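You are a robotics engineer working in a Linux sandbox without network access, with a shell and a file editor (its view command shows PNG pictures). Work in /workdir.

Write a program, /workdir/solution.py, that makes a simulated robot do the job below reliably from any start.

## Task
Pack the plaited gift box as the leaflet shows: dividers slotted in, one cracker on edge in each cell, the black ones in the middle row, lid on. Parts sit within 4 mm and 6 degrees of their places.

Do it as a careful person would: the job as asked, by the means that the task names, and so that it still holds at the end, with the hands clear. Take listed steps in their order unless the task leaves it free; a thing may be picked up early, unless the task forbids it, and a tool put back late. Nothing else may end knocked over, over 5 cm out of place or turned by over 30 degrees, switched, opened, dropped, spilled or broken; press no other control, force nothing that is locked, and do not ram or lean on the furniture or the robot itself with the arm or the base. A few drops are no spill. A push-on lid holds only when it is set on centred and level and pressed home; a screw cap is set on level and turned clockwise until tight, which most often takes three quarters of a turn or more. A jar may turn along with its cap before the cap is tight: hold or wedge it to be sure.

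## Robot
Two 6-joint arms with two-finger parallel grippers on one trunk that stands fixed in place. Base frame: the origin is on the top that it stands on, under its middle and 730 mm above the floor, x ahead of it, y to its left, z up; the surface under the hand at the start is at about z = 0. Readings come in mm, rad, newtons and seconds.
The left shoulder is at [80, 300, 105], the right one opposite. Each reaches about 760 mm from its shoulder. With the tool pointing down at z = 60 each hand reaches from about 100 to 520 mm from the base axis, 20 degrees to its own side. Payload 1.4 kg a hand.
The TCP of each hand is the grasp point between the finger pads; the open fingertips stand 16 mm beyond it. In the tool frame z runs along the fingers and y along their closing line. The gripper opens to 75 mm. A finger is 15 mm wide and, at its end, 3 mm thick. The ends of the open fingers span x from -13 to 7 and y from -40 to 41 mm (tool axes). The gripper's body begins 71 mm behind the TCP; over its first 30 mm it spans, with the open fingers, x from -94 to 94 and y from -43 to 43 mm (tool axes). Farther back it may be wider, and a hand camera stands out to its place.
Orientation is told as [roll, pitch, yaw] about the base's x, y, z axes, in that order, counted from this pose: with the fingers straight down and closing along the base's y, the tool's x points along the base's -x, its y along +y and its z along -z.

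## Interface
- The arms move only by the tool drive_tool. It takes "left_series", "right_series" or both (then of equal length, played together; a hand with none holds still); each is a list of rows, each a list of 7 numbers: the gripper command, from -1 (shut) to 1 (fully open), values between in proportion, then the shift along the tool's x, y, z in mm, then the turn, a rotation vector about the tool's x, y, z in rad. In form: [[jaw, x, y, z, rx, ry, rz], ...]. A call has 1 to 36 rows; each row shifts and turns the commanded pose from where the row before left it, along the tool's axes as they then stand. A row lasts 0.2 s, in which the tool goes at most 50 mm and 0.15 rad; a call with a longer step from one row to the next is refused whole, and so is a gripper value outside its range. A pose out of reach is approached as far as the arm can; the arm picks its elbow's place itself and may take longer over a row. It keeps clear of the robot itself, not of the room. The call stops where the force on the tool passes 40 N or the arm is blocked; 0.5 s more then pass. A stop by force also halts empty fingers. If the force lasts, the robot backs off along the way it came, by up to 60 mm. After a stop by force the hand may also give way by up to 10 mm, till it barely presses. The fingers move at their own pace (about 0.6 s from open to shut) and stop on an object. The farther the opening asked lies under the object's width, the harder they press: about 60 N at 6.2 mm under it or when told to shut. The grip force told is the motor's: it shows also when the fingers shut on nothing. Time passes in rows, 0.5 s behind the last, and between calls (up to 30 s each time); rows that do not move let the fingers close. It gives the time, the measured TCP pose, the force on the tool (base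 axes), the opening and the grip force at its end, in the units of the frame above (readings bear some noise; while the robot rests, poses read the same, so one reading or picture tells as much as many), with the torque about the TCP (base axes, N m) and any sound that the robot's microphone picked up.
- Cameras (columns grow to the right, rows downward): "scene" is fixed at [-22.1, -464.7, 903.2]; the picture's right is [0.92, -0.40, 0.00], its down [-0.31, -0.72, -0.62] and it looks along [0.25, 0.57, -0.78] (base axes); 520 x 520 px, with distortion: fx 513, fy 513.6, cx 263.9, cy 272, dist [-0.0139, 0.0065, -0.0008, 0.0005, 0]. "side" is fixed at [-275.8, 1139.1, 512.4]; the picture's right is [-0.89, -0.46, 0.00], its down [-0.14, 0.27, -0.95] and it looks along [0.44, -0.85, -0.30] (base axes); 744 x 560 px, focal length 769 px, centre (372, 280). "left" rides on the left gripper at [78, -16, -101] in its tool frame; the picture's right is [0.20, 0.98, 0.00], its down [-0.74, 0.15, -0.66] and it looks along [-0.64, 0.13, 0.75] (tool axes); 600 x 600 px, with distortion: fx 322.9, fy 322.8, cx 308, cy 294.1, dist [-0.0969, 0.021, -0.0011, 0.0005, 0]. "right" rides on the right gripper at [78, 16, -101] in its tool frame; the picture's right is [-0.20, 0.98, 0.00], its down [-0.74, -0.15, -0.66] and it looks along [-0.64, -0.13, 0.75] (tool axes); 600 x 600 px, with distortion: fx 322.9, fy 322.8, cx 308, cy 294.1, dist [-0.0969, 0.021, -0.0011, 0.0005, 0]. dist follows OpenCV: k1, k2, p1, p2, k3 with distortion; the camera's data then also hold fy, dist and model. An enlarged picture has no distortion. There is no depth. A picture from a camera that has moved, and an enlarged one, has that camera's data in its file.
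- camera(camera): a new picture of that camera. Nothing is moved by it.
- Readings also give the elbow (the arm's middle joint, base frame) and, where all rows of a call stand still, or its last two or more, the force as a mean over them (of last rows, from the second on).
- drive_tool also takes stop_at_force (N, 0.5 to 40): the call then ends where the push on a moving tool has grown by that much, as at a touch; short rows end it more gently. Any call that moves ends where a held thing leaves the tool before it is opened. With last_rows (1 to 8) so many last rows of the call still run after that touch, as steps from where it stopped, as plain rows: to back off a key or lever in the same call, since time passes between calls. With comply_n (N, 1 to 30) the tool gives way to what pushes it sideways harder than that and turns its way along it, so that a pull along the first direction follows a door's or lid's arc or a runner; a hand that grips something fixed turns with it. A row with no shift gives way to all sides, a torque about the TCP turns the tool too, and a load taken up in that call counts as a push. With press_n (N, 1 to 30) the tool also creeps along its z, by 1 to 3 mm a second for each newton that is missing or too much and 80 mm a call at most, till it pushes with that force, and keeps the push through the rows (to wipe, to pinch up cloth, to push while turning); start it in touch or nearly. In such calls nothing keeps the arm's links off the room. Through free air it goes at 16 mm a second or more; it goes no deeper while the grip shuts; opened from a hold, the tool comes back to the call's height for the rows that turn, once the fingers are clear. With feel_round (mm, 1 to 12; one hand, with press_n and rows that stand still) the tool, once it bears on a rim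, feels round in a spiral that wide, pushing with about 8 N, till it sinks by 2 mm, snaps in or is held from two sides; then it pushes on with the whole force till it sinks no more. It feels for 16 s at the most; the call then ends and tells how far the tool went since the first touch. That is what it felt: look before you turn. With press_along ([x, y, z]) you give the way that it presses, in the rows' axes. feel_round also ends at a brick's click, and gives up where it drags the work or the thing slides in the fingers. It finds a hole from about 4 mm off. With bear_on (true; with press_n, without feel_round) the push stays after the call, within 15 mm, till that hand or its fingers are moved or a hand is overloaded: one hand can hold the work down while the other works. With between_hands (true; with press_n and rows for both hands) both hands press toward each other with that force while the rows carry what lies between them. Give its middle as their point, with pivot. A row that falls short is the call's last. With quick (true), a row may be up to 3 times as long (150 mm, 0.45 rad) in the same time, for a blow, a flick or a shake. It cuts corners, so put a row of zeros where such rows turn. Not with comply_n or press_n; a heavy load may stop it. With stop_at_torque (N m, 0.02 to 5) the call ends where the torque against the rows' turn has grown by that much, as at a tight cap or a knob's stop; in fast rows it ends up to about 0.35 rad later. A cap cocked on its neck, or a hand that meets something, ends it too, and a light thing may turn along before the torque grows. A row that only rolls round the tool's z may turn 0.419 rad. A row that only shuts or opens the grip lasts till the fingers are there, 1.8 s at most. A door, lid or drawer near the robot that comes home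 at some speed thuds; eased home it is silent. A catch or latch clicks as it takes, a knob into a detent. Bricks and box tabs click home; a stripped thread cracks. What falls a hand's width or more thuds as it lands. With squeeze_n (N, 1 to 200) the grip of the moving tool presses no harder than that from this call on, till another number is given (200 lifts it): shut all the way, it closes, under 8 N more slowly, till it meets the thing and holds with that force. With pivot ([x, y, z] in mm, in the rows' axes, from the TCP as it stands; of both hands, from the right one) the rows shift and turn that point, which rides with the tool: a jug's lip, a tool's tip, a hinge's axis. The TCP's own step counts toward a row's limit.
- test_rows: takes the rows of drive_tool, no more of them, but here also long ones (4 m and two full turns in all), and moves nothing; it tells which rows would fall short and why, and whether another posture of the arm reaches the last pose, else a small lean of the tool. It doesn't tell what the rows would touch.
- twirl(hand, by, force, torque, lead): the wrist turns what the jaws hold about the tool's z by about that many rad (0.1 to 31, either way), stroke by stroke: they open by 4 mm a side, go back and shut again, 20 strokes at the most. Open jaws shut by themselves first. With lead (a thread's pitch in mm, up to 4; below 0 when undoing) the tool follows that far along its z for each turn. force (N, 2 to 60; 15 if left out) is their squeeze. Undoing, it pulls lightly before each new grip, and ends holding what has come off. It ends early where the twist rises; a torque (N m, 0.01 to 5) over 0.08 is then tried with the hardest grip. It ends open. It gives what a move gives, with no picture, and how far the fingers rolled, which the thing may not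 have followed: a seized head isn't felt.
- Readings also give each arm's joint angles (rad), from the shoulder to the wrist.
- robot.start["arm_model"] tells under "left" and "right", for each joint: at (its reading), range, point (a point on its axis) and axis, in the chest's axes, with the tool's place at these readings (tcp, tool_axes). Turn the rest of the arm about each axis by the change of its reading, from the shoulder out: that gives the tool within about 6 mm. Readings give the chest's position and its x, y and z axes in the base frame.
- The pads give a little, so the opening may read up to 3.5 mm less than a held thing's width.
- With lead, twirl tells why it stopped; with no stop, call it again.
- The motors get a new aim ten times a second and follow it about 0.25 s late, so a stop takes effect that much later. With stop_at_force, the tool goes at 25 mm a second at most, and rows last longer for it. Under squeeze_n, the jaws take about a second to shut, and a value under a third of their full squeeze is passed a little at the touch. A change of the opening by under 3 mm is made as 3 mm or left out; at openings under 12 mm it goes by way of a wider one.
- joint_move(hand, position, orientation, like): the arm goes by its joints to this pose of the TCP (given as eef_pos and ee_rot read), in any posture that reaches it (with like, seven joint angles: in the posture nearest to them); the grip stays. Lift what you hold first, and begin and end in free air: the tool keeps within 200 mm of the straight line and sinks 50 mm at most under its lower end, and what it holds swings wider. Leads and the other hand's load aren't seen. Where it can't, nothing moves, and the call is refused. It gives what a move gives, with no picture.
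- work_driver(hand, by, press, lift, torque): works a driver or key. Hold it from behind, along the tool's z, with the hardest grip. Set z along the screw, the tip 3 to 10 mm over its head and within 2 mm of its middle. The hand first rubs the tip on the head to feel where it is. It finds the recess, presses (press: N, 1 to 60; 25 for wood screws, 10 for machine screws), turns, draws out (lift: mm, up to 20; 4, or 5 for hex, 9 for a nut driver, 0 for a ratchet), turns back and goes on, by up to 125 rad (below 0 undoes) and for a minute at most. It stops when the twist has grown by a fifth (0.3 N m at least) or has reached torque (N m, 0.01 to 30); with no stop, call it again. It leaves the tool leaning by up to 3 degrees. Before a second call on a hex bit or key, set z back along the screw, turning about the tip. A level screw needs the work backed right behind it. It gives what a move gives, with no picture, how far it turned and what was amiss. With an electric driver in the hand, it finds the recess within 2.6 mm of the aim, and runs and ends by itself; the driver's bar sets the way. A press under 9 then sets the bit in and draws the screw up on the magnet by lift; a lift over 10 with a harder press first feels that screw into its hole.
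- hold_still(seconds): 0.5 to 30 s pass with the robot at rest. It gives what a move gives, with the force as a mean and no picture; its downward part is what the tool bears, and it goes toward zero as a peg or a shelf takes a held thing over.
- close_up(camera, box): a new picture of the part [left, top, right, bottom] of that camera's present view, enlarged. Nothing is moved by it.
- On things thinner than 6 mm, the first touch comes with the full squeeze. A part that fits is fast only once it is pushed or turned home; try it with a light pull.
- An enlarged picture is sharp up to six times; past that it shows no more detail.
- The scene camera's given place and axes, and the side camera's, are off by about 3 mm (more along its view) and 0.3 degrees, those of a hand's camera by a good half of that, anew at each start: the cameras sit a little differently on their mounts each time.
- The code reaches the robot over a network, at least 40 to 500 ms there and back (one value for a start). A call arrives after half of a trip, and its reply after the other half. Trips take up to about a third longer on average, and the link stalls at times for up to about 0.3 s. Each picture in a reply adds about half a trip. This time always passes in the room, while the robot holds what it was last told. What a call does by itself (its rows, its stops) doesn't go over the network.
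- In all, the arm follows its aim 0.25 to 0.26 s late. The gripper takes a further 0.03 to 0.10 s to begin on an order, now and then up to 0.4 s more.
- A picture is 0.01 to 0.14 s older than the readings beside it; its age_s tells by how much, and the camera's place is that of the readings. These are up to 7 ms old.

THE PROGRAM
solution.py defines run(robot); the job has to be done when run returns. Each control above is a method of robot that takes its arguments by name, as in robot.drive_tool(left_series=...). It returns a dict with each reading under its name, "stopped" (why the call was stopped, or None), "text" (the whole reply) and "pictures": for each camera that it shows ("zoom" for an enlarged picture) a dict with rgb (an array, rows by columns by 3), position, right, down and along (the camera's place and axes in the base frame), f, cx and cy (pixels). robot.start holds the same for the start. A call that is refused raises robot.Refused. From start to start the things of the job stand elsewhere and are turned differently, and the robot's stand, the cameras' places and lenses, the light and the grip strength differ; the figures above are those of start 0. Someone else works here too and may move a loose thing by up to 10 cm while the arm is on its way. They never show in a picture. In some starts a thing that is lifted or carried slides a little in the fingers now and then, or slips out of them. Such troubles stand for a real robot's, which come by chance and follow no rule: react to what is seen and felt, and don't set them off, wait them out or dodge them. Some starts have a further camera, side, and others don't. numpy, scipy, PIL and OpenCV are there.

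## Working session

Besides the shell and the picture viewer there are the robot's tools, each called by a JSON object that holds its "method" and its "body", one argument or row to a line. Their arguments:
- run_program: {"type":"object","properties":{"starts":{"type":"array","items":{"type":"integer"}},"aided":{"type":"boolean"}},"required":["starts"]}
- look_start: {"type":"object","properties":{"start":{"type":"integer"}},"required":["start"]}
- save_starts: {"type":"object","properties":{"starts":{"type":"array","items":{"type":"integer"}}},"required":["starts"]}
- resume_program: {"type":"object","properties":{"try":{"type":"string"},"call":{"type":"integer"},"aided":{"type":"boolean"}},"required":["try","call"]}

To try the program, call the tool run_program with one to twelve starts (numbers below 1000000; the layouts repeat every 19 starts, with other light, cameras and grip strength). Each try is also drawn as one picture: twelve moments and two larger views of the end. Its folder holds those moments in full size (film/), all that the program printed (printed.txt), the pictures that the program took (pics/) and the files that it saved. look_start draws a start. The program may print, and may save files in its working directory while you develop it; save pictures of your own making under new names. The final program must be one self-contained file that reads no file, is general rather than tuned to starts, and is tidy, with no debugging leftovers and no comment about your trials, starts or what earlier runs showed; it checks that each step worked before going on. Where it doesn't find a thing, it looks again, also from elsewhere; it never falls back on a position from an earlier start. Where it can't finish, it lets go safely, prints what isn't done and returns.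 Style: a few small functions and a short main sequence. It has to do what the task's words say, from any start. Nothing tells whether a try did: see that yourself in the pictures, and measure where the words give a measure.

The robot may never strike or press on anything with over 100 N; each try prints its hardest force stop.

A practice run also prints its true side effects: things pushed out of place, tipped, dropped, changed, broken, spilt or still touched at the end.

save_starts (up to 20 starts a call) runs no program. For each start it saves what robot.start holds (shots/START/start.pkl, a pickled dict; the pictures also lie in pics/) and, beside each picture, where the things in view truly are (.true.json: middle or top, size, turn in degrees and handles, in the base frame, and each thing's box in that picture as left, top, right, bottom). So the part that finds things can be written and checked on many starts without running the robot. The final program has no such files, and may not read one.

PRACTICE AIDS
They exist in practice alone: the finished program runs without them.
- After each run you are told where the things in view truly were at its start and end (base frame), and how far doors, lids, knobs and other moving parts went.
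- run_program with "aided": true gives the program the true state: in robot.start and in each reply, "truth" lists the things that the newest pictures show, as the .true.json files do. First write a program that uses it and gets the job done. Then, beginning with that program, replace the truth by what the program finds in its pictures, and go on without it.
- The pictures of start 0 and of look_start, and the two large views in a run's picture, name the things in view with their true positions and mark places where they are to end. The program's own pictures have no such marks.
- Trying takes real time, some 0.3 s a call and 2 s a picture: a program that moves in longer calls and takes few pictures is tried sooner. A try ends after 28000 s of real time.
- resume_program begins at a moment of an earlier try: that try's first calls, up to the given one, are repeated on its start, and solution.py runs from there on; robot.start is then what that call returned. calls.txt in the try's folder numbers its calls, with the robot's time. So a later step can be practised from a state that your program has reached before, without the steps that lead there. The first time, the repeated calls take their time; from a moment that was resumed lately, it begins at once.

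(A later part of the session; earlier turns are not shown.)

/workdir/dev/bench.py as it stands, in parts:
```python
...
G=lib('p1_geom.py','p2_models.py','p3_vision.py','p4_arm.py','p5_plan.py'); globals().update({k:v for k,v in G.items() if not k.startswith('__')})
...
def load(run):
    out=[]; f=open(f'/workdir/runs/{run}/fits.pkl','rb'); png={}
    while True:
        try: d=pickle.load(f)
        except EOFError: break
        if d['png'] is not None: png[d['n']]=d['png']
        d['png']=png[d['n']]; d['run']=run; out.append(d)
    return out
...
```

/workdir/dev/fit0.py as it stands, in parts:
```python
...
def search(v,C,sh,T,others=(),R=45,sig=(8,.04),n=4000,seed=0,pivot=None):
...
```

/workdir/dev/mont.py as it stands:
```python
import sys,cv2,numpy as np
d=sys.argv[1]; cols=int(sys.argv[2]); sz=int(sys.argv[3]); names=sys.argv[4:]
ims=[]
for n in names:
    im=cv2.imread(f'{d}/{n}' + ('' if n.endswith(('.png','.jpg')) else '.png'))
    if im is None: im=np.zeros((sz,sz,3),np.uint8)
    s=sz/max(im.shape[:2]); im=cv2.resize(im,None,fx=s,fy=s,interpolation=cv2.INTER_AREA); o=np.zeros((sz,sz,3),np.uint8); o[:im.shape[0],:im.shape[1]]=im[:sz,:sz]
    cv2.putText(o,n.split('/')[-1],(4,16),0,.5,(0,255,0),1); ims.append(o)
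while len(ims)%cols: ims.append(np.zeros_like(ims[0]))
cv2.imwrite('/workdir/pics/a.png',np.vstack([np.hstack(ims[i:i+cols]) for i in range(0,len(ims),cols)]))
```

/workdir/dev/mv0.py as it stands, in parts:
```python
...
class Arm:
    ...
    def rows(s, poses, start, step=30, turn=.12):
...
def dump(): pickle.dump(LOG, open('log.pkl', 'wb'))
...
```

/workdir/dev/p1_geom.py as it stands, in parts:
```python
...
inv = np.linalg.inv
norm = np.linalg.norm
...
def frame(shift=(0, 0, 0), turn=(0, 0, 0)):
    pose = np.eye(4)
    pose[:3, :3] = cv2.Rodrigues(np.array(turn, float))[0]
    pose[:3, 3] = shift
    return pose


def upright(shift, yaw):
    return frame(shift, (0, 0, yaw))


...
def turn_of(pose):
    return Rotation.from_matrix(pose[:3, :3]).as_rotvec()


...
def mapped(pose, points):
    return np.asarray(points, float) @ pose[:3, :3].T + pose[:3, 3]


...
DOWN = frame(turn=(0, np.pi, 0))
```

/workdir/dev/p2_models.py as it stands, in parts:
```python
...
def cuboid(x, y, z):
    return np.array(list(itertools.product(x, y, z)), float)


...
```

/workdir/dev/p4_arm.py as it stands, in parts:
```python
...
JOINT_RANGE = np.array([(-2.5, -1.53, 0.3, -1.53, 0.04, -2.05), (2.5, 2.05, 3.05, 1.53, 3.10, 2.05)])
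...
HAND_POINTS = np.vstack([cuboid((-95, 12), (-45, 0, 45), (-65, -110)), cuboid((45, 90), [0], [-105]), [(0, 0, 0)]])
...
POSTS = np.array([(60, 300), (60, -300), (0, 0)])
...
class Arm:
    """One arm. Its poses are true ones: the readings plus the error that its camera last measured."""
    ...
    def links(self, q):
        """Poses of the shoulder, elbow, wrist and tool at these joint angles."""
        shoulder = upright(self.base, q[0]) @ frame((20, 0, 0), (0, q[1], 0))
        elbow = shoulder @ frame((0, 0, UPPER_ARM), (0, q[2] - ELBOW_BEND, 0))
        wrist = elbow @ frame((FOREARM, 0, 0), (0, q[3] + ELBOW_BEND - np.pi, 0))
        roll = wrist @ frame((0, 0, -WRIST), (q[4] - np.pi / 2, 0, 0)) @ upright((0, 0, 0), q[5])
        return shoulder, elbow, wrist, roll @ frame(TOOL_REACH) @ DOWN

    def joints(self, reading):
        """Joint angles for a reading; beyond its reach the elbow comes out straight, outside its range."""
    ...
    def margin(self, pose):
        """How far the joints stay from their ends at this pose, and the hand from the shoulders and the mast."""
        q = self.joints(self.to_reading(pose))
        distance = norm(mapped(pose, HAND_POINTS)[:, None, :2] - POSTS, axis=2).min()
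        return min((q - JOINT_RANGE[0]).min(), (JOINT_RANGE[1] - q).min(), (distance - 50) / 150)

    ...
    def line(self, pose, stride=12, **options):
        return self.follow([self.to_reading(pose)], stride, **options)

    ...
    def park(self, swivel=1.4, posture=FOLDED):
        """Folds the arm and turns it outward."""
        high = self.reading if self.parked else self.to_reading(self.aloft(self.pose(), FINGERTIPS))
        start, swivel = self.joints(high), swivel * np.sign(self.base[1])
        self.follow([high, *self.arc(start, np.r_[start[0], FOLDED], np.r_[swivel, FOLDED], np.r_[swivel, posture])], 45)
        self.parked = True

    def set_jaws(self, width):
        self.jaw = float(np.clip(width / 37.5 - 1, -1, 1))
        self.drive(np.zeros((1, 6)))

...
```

View /workdir/pics/a.png

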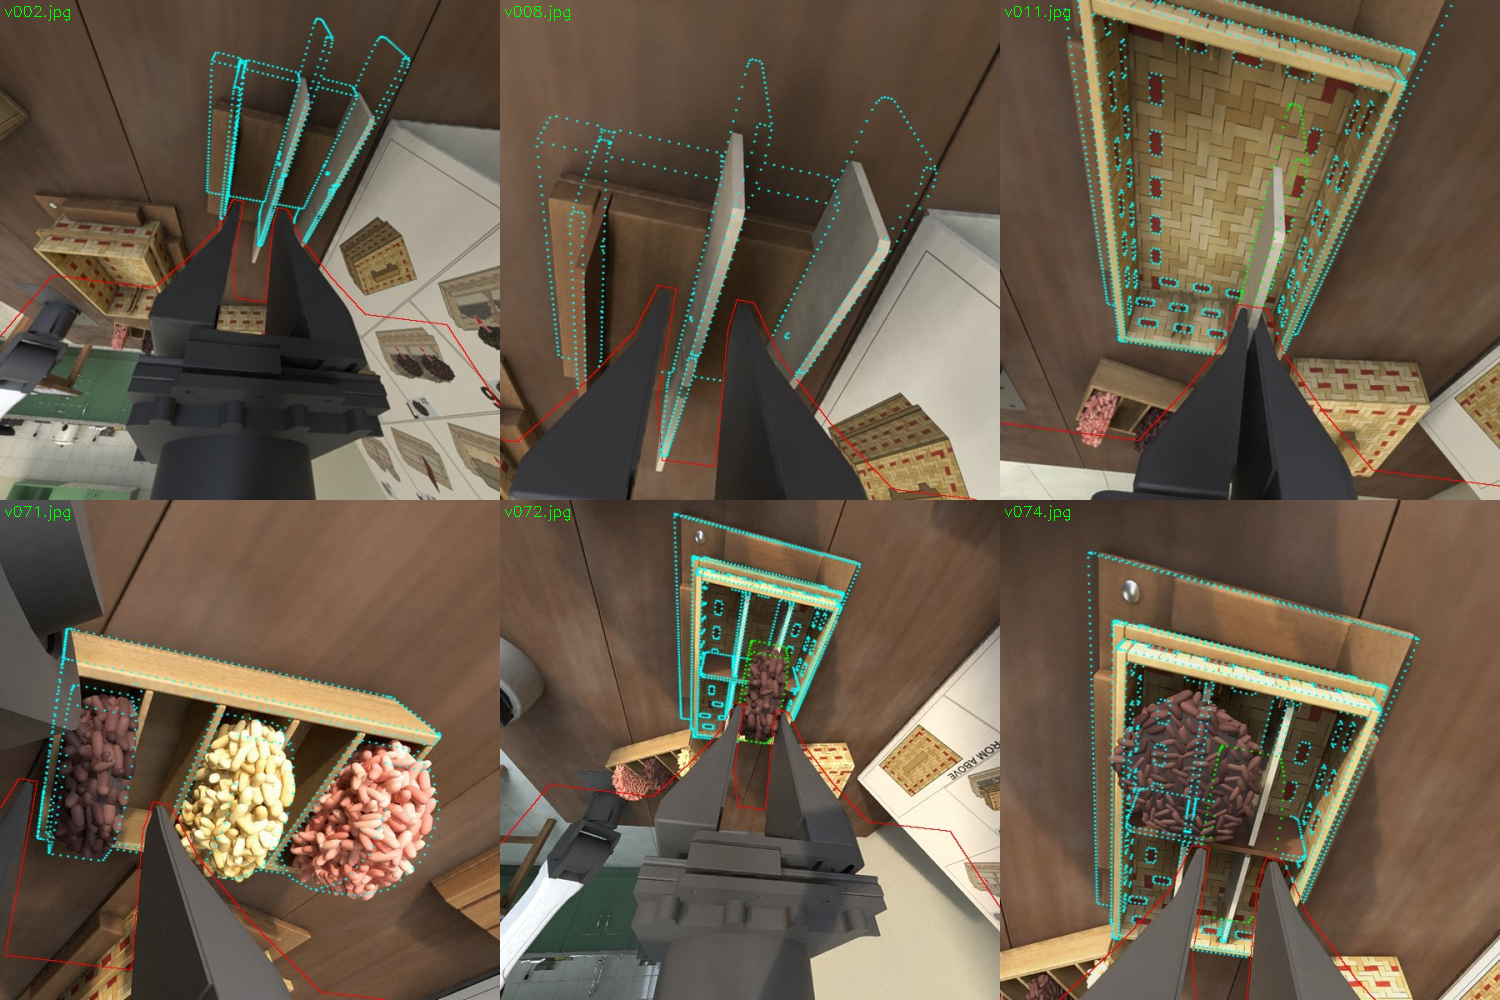

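```bash
cd /workdir; sed -n 1,3p runs/021_start0/calls.txt | cut -c1-300; ls runs/021_start0/film runs/021_start0/pics | head -30 | tr '\n' ' '; awk '/^== pink/{c++} c==1' runs/021_start0/log.txt | grep -v "fing" | cut -c1-150 | sed -n 12,50p
```

```text
1 7.8 s drive_tool
2 11.8 s drive_tool
3 19.5 s drive_tool
runs/021_start0/film: 00_0s.png 01_63s.png 02_84s.png 03_101s.png 04_136s.png 05_174s.png 06_218s.png 07_271s.png 08_337s.png 09_396s.png 10_492s.png 11_605s.png  runs/021_start0/pics: 000_left.json 000_left.png 000_right.json 000_right.png 000_scene.json 000_scene.png 000_side.json 000_side.png 007_zoom.json 007_zoom.png 008_zoom.json 008_zoom.png 009_zoom.json 009_zoom.png 010_zoom.json    fit 161 pink           sc 0.19 n 94 d [ 1.8 -0.1  0. ] [ 0.1  0.  -0. ]
  l t369 n1 sum [ 1.  -0.1  7.4] at [257.5 276.9  82. ] F [-0.7, -0.6, 0.2] op 42.8 0.0  
   fit 162 stand          sc 0.41 n 512 d [-0.1  0.   0. ] [ 0.  -0.1  0. ]
  l t370 n1 sum [1.5 0.5 6.1] at [257.2 276.8  75.4] F [0.1, 0.0, 0.3] op 42.8 0.1  
   fit 163 stand          sc 0.40 n 538 d [-0.3 -0.1  0. ] [ 0. -0.  0.]
  l t371 n1 sum [1.4 0.5 5.3] at [258.7 277.4  71.3] F [-0.2, -0.7, 0.8] op 42.8 0.0  
   fit 164 stand          sc 0.41 n 514 d [-0.4  0.9  0. ] [ 0.  -0.1  0.2]
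  l t372 n1 sum [-0.  -0.9  0.1] at [257.1 275.8  70.2] F [0.8, 0.3, -0.2] op 42.8 0.1  
   fit 165 stand          sc 0.39 n 544 d [ 0.1 -1.  -0.1] [-0.  -0.  -0.2]
GRIP [-0.5 -0.3 -0.2  0.2 -0.1 -0. ] mount [-0.3  1.8  0.2] 67
  l t373 n1 sum [0. 0. 0.] at [257.8 276.8  70.2] F [0.4, 0.4, 0.4] op 26.8 0.2  
  l t374 n1 sum [0. 0. 0.] at [257.5 276.5  70.3] F [-0.5, -0.4, 0.6] op 22.8 6.6  
  l t376 n5 sum [ -6.6  -2.  -34.3] at [256.8 276.5 103.1] F [-0.5, 0.5, 0.3] op 22.6 5.1  
  l t378 n9 sum [-168.3  -24.5  -21. ] at [257.4 117.4 158.7] F [-0.7, 0.7, -0.8] op 22.6 5.4  
   fit 166 short          sc 0.38 n 1108 d [1.2 3.5 4. ] [ 1.4 -0.  -0.3]
   fit 166 pink           sc 0.30 n 63 d [-0.8 -0.5 -0.9] [-0.   0.2  0. ]
  l t380 n3 sum [6.6 5.6 8.2] at [262.4 114.1 149.6] F [0.0, 0.1, 0.0] op 22.6 5.0  
   fit 167 short          sc 0.31 n 1060 d [-0.1  0.2 -0.9] [ 0.1 -0.1  0.2]
   fit 167 pink           sc 0.16 n 67 d [-1.2  0.  -1.3] [0.  0.3 0. ]
ERR 72 [ 4.   0.5 76.5  0.2 -1.  -0.5] true-est [-1.   1.7 -3.5] y-1 t91
  l t382 n3 sum [ 5.5  0.1 10.6] at [262.7 115.4 144.5] F [0.1, -0.4, 4.1] op 22.6 5.6  
      T long(18,-2,32)y90 t0
   fit 168 short          sc 0.30 n 1052 d [-0.3 -0.5 -0.5] [ 0.2 -0.2  0. ]
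   fit 168 pink           sc 0.16 n 69 d [-1.   0.1 -1.2] [ 0.   0.3 -0. ]
ERR 65 [ 2.5  1.5 70.5  0.2 -0.9 -0.1] true-est [-0.5  0.8 -3.5] y-1 t91
  l t383 n3 sum [ 4.  -0.8 10.9] at [263.  114.7 138.6] F [-1.3, -0.5, 5.8] op 22.8 6.4  
      T short(0,-1,32)y180 t0
   fit 169 short          sc 0.31 n 1025 d [-0.1 -0.2  0.3] [ 0.3 -0.1 -0.1]
   fit 169 pink           sc 0.13 n 81 d [-0.5  0.4  0.5] [ 0.   0.1 -0. ]
ERR 59 [ 3.6  2.3 64.4  0.9 -1.6  0.4] true-est [-0.5  0.9  1.6] y0 t91
  l t385 n3 sum [ 4.6 -1.4  9.6] at [263.8 116.5 128.4] F [-1.9, 0.4, 5.7] op 23.0 7.0  
   fit 170 short          sc 0.29 n 1036 d [-0.3  0.2 -0. ] [0.1 0.  0.1]
   fit 170 pink           sc 0.07 n 86 d [-0.4  0.1 -0.3] [ 0.   0.1 -0. ]
ERR 54 [ 1.6  3.  54.1  0.7 -0.4 -0.1] true-est [ 0.5  0.4 11.9] y-1 t91
  l t386 n2 sum [ 2.  -2.5  3.9] at [263.2 115.8 125.1] F [0.5, -0.5, 6.0] op 23.0 7.8  
   fit 171 short          sc 0.29 n 1026 d [-0.9 -1.2 -0.3] [ 0.1 -0.1  0. ]
   fit 171 pink           sc 0.07 n 85 d [0.5 0.  0.4] [ 0.  -0.1 -0. ]
ERR 50 [ 0.7  2.9 51.   0.5 -0.3 -0.4] true-est [ 1.4  0.5 15. ] y-1 t91
  l t388 n2 sum [ 1.3 -2.4  5. ] at [263.6 117.8 121.2] F [-0.6, -0.1, 6.2] op 22.8 6.7  
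```

```bash
cd /workdir; grep -n " 20[3-6]\.. s" runs/021_start0/calls.txt | head -4; cat > solution.py <<'E'
import cv2, numpy as np
def run(robot):
    print(robot.start.get('left_eef_pos'), robot.start.get('left_joint angles'), robot.start['text'][-400:])
    for cam,box in (('scene',[100,100,300,300]),('side',[200,100,560,460]),('left',[0,0,600,600])):
        cv2.imwrite(cam+'_x.png', robot.close_up(camera=cam,box=box)['pictures']['zoom']['rgb'][:,:,::-1])
    print(robot.test_rows(left_series=[[0.1,0,0,5,0,0,0]]*3)['text'][-400:])
E
```

```text
157:157 203.4 s drive_tool
158:158 203.4 s close_up
159:159 204.5 s drive_tool
160:160 204.5 s close_up
```

{"method": "resume_program", "body": {
  "try": "021_start0",
  "call": 159
}}

```text
start 0: the program ran to its end; ended at 205 s after 4 calls; force stops 0; side effects: none; picture: runs/022_start0/film.png
truly, at the start (base frame, mm): plaited lid middle [433.0, -148.0, 36.0], turned -78.0 degrees; long cream divider middle [449.0, 294.0, 27.0], turned -95.0 degrees; long cream divider middle [487.0, 290.0, 27.0], turned -95.0 degrees; short brown divider middle [411.0, 297.0, 27.0], turned -95.0 degrees; black fried cracker middle [149.0, 237.0, 38.0], turned -73.0 degrees; yellow fried cracker middle [202.0, 254.0, 38.0], turned -73.0 degrees; pink fried cracker middle [255.0, 271.0, 38.0], turned -73.0 degrees; pink fried cracker middle [134.0, -159.0, 38.0], turned -60.0 degrees; black fried cracker middle [183.0, -131.0, 38.0], turned -60.0 degrees; yellow fried cracker middle [231.0, -102.0, 38.0], turned -60.0 degrees; slotted block middle [449.0, 294.0, 9.0], turned -95.0 degrees; orange crank wheel middle [308.0, 445.0, 23.0], turned -90.0 degrees; cooling stand middle [202.0, 254.0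, 17.0], turned -73.0 degrees; clear lid middle [445.0, 490.0, 13.0], turned -90.0 degrees; brass bush middle [235.0, 470.0, 5.0], turned -90.0 degrees; plaited gift box middle [290.0, 70.0, 32.0], turned -90.0 degrees
truly, at the end (base frame, mm): plaited lid middle [433.0, -148.0, 36.0], turned -78.0 degrees; long cream divider middle [307.0, 68.0, 32.0], turned 90.0 degrees; long cream divider middle [272.0, 68.0, 32.0], turned 90.0 degrees; short brown divider middle [289.0, 68.0, 32.0], turned 180.0 degrees; black fried cracker middle [149.0, 237.0, 38.0], turned -73.0 degrees; yellow fried cracker middle [202.0, 254.0, 38.0], turned -73.0 degrees; pink fried cracker middle [255.0, 271.0, 38.0], turned -73.0 degrees; pink fried cracker middle [134.0, -159.0, 38.0], turned -60.0 degrees; black fried cracker middle [183.0, -131.0, 38.0], turned -60.0 degrees; yellow fried cracker middle [231.0, -102.0, 38.0], turned -60.0 degrees; cooling stand middle [202.0, 254.0, 17.0], turned -73.0 degrees; plaited gift box middle [289.0, 69.0, 32.0], turned -90.0 degrees; brass bush middle [235.0, 470.0, 5.0], turned -90.0 degrees; orange crank wheel middle [308.0, 445.0, 23.0], turned -90.0 degrees; slotted block middle [448.0, 294.0, 9.0], turned -96.0 degrees; red rubber pad middle [245.0, 545.0, 5.0], turned -90.0 degrees
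[150.6, 245.3, 75.9] [0.719, -0.504, 0.0, 2.393, 1.264, 1.539, -0.572] : [0.004, -1.136, -2.4]
right_wrist_force: [-0.1, 0.4, 0.3]
right_wrist_torque: [0.02, -0.01, 0.01]
right_opening: 75.0
right_grasp_force: 0.0
right_joint angles: [-2.398, 0.7, 0.0, 1.004, 0.3, 1.567, 0.0]
right_elbow: [-80.0, -428.8, 306.8]
left joints allow a turn about the tool's z of: [0.349, 0.0]
chest position: [0.0, 0.1, 104.9]
chest axes: [[1.0, 0.0, 0.0], [0.0, 1.0, 0.0], [0.0, 0.0, 1.0]]
left hand would fall short: row 1, 2, 3 (row 1: the arm would meet the robot's body; short by 5.0 mm and 0.0 rad; no clear posture reaches the last pose from here; it does with the tool turned by [-0.07, 0.244, 0.0] rad about the base axes)
```

```bash
cd /workdir; python3 dev/mont.py runs/022_start0 3 520 scene_x.png side_x.png left_x.png; cat dev/kin.py | head -40
```

```text
import numpy as np, cv2
from scipy.spatial.transform import Rotation as Rot

SHOULDER = {'left': np.array([60., 300., 105.]), 'right': np.array([60., -300., 105.])}
LO = np.array([-2.58, -1.536, 0.035, -1.536, 0.035, -2.059])
HI = np.array([3.02, 2.059, 3.054, 1.536, 3.107, 2.059])
UPPER, FORE, BEND = 264.0, 252.3, 1.811
DOWN = np.diag([-1., 1., -1., 1.])

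def pose(p=(0, 0, 0), r=(0, 0, 0)):
    T = np.eye(4); T[:3, :3] = cv2.Rodrigues(np.array(r, float))[0]; T[:3, 3] = p
    return T
def inv(T): return np.linalg.inv(T)
def rotvec(T): return Rot.from_matrix(T[:3, :3]).as_rotvec()
def tool(p, yaw=0., tilt=0.):
    """tilt>0: fingers lean forward, away from the camera side"""
    return pose(p, (0, 0, yaw)) @ pose(r=(0, -tilt, 0)) @ DOWN
def read_pose(r, h):
    T = np.eye(4); T[:3, :3] = Rot.from_euler('xyz', r[h + '_ee_rot']).as_matrix(); T[:3, 3] = r[h + '_eef_pos']
    return T @ DOWN
def fk(h, q):
    T = pose(SHOULDER[h], (0, 0, q[0])) @ pose((20, 0, 0), (0, q[1], 0)) @ pose((0, 0, UPPER), (0, q[2] - BEND, 0))
    T = T @ pose((FORE, 0, 0), (0, q[3] + BEND - np.pi, 0)) @ pose((0, 0, -74), (q[4] - np.pi / 2, 0, 0))
    return T @ pose(r=(0, 0, q[5])) @ pose((-44, 0, -166.3)) @ DOWN
def ik(h, T):
    w = (T @ [-44, 0, -166.3, 1])[:3] - SHOULDER[h]
    q0 = np.arctan2(w[1], w[0])
    R = pose(r=(0, 0, -q0))[:3, :3] @ (T @ DOWN)[:3, :3]
    pitch = np.arctan2(R[0, 2], R[2, 2]); side = -np.arcsin(R[1, 2]); roll = np.arctan2(R[1, 0], R[1, 1])
    x = np.hypot(w[0], w[1]) - 20 + 74 * np.sin(pitch); z = w[2] + 74 * np.cos(pitch)
    d = np.hypot(x, z)
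    if d > UPPER + FORE - 1: return None
    a = np.arccos((UPPER**2 + d * d - FORE**2) / (2 * UPPER * d)); b = np.arccos((FORE**2 + d * d - UPPER**2) / (2 * FORE * d))
    q1 = np.arctan2(x, z) - a; q2 = a + b + BEND - np.pi / 2
    return np.array([q0, q1, q2, pitch + np.pi - q1 - q2, side + np.pi / 2, roll])
def margin(h, T):
    q = ik(h, T)
    return -1 if q is None else min(np.min(q - LO), np.min(HI - q), q[2]-0.24)
def joints(r, h):
    q = np.delete(np.array(r[h + '_joint angles'], float), 2)
```

View /workdir/pics/a.png

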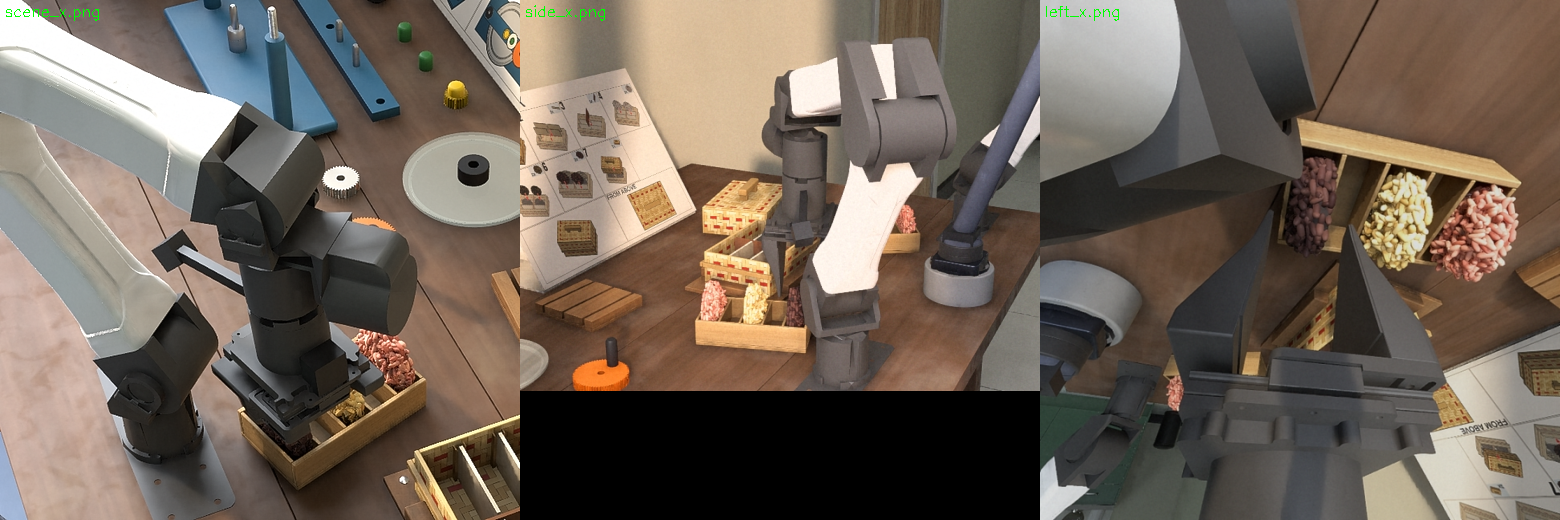

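```bash
cd /workdir/dev; cat > ex5.py <<'E'
def note(*a,**k): pass
def run(robot):
    import pickle,re
    arm=Arm(robot,'left'); rng=np.random.default_rng(0); out=[]
    Arm(robot,'right').park(); arm.set_jaws(43); arm.line(upright((280,280,130),0)@DOWN,30)
    q0=arm.joints(arm.reading)
    while len(out)<700:
        p=(rng.uniform(90,230),rng.uniform(150,470) if len(out)%3 else rng.uniform(-120,120),rng.uniform(40,140))
        T=upright(p,rng.uniform(-np.pi,np.pi))@frame(turn=(0,-rng.uniform(-.2,.7),0))@DOWN; q=arm.joints(T)
        if min((q-JOINT_RANGE[0]).min(),(JOINT_RANGE[1]-q).min())<0.04 or arm.margin(T)<-0.15: continue
        if norm(mapped(T,HAND_POINTS)[:,None,:2]-POSTS,axis=2).min()>125: continue
        way=[arm.links(q0+(q-q0)*s)[-1] for s in np.linspace(0,1,9)[1:]]; last=arm.reading; rows=[]
        for w in way: c=inv(last)@w; last=w; rows.append([arm.jaw,*map(float,c[:3,3]),*map(float,turn_of(c))])
        out.append((T,q,robot.test_rows(left_series=rows)['text'][-420:]))
    pickle.dump(out,open('t.pkl','wb'))
E
cat p1_geom.py p2_models.py p3_vision.py p4_arm.py ex5.py > ../solution.py
```

```text
(no output)
```

{"method": "run_program", "body": {
  "starts": [6]
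}}

```text
start 6: the program ran to its end; ended at 53 s after 703 calls; force stops 0; side effects: none; picture: runs/023_start6/film.png
truly, at the start (base frame, mm): plaited lid middle [431.0, -603.0, 36.0], turned -64.0 degrees; long cream divider middle [453.0, -160.0, 27.0], turned -121.0 degrees; long cream divider middle [486.0, -179.0, 27.0], turned -121.0 degrees; short brown divider middle [421.0, -140.0, 27.0], turned -121.0 degrees; black fried cracker middle [166.0, -141.0, 38.0], turned -97.0 degrees; yellow fried cracker middle [222.0, -148.0, 38.0], turned -97.0 degrees; pink fried cracker middle [277.0, -155.0, 38.0], turned -97.0 degrees; pink fried cracker middle [165.0, -576.0, 38.0], turned -121.0 degrees; black fried cracker middle [213.0, -605.0, 38.0], turned -121.0 degrees; yellow fried cracker middle [261.0, -633.0, 38.0], turned -121.0 degrees; blue gear bridge middle [405.0, 311.0, 19.0], turned -90.0 degrees; spinner base middle [295.0, 311.0, 77.0], turned -90.0 degrees; green axle cap middle [480.0, 240.0, 9.0], turned -90.0 degrees; plaited gift box middle [290.0, -380.0, 32.0], turned -90.0 degrees; small yellow gear middle [485.0, 170.0, 12.0], turned -90.0 degrees; slotted block middle [453.0, -160.0, 9.0], turned -121.0 degrees
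truly, at the end (base frame, mm): plaited lid middle [431.0, -603.0, 36.0], turned -64.0 degrees; long cream divider middle [453.0, -160.0, 27.0], turned -121.0 degrees; long cream divider middle [486.0, -179.0, 27.0], turned -121.0 degrees; short brown divider middle [421.0, -140.0, 27.0], turned -121.0 degrees; black fried cracker middle [166.0, -141.0, 38.0], turned -97.0 degrees; yellow fried cracker middle [222.0, -148.0, 38.0], turned -97.0 degrees; pink fried cracker middle [277.0, -155.0, 38.0], turned -97.0 degrees; pink fried cracker middle [165.0, -576.0, 38.0], turned -121.0 degrees; black fried cracker middle [213.0, -605.0, 38.0], turned -121.0 degrees; yellow fried cracker middle [261.0, -633.0, 38.0], turned -121.0 degrees; spinner base middle [295.0, 311.0, 77.0], turned -90.0 degrees; blue gear bridge middle [405.0, 311.0, 19.0], turned -90.0 degrees; red rubber pad middle [245.0, 95.0, 5.0], turned -90.0 degrees; white gear middle [320.0, 90.0, 6.0], turned -90.0 degrees; green axle cap middle [480.0, 240.0, 9.0], turned -90.0 degrees; small yellow gear middle [485.0, 170.0, 12.0], turned -90.0 degrees
```

```bash
cd /workdir/dev; cat > t10.py <<'E'
from bench import *
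import re,collections
G['note']=lambda *a,**k:None
class R: pass
r=R(); r.start=pickle.load(open('/workdir/shots/6/start.pkl','rb')); arm=Arm(r,'left')
D=pickle.load(open('/workdir/runs/023_start6/t.pkl','rb'))
C=collections.Counter(re.sub(r'[-\d\.]+,? ?','',t)[-200:][:110] for _,_,t in D); print(C.most_common(5))
bad=np.array([bool(re.search(r'short: row [\d, ]*8',t)) for _,_,t in D]); print(bad.sum(),len(D))
near=np.array([T[1,3]>135 for T,_,_ in D])
def rep(tag,f,m):
    f=np.array(f)[m]; b=bad[m]
    if b.any(): print(tag,'bad top',np.sort(f[b])[-6:].round(),'ok below that',(f[~b]<np.sort(f[b])[-2]).sum(),'of',(~b).sum(),'ok low',np.sort(f[~b])[:3].round())
    else: print(tag,'no bad; min',f.min())
old=[norm(mapped(T,HAND_POINTS)[:,None,:2]-POSTS,axis=2).min() for T,_,_ in D]
rep('old',old,near); rep('old mast',old,~near)
def seg(P,a,b):
    t=((P-a)@(b-a)/((b-a)@(b-a))).clip(0,1); return norm(P-a-t[:,None]*(b-a),axis=1)
for name,H in dict(hp=HAND_POINTS,b=np.vstack([cuboid((-95,-44,12),(-45,0,45),(-65,-110)),cuboid((45,90),[-16],[-105]),[(0,0,0)]]),c=np.vstack([cuboid((-95,-44,12),(-45,0,45),(-65,-110)),[(0,0,0)]]),d=np.vstack([cuboid((-85,-44,0),(-60,0,60),(-65,-110)),cuboid((45,100),[-16],[-105]),[(0,0,0)]])).items():
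    rep(name+' xy sh',[norm(mapped(T,H)[:,:2]-arm.links(q)[0][:2,3],axis=1).min() for T,q,_ in D],near)
    f=[]
    for T,q,_ in D:
        L=arm.links(q); P=mapped(T,H); f.append(min(seg(P,L[0][:3,3],L[1][:3,3]).min(),seg(P,L[0][:3,3],arm.base*(1,1,0)).min()))
    rep(name+' seg',f,near)
E
python3 t10.py
```

```text
[('every row is in reach', 588), ("and would fall short: row (row : the arm would meet the robot's body; short by mm and rad; no clear posture re", 79), ("left hand would fall short: row (row : the arm would meet the robot's body; short by mm and rad; no clear post", 28), ('t hand would fall short: row (row : the arm would meet the other arm; short by mm and rad; no clear posture re', 5)]
112 700
old bad top [70. 72. 75. 77. 77. 82.] ok below that 122 of 362 ok low [28. 28. 29.]
old mast bad top [44. 66. 68. 83. 85. 96.] ok below that 109 of 226 ok low [28. 29. 30.]
hp xy sh bad top [55. 55. 62. 63. 64. 65.] ok below that 142 of 362 ok low [ 9. 15. 16.]
hp seg bad top [69. 69. 69. 70. 74. 74.] ok below that 81 of 362 ok low [34. 41. 42.]
b xy sh bad top [48. 49. 52. 53. 54. 60.] ok below that 97 of 362 ok low [ 9. 16. 20.]
b seg bad top [58. 59. 59. 60. 61. 65.] ok below that 31 of 362 ok low [43. 45. 49.]
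c xy sh bad top [101. 101. 101. 103. 111. 117.] ok below that 317 of 362 ok low [ 9. 16. 22.]
c seg bad top [116. 117. 120. 121. 121. 123.] ok below that 296 of 362 ok low [43. 45. 49.]
d xy sh bad top [47. 48. 49. 51. 54. 60.] ok below that 137 of 362 ok low [17. 18. 18.]
d seg bad top [61. 63. 63. 64. 64. 66.] ok below that 73 of 362 ok low [39. 42. 43.]
```

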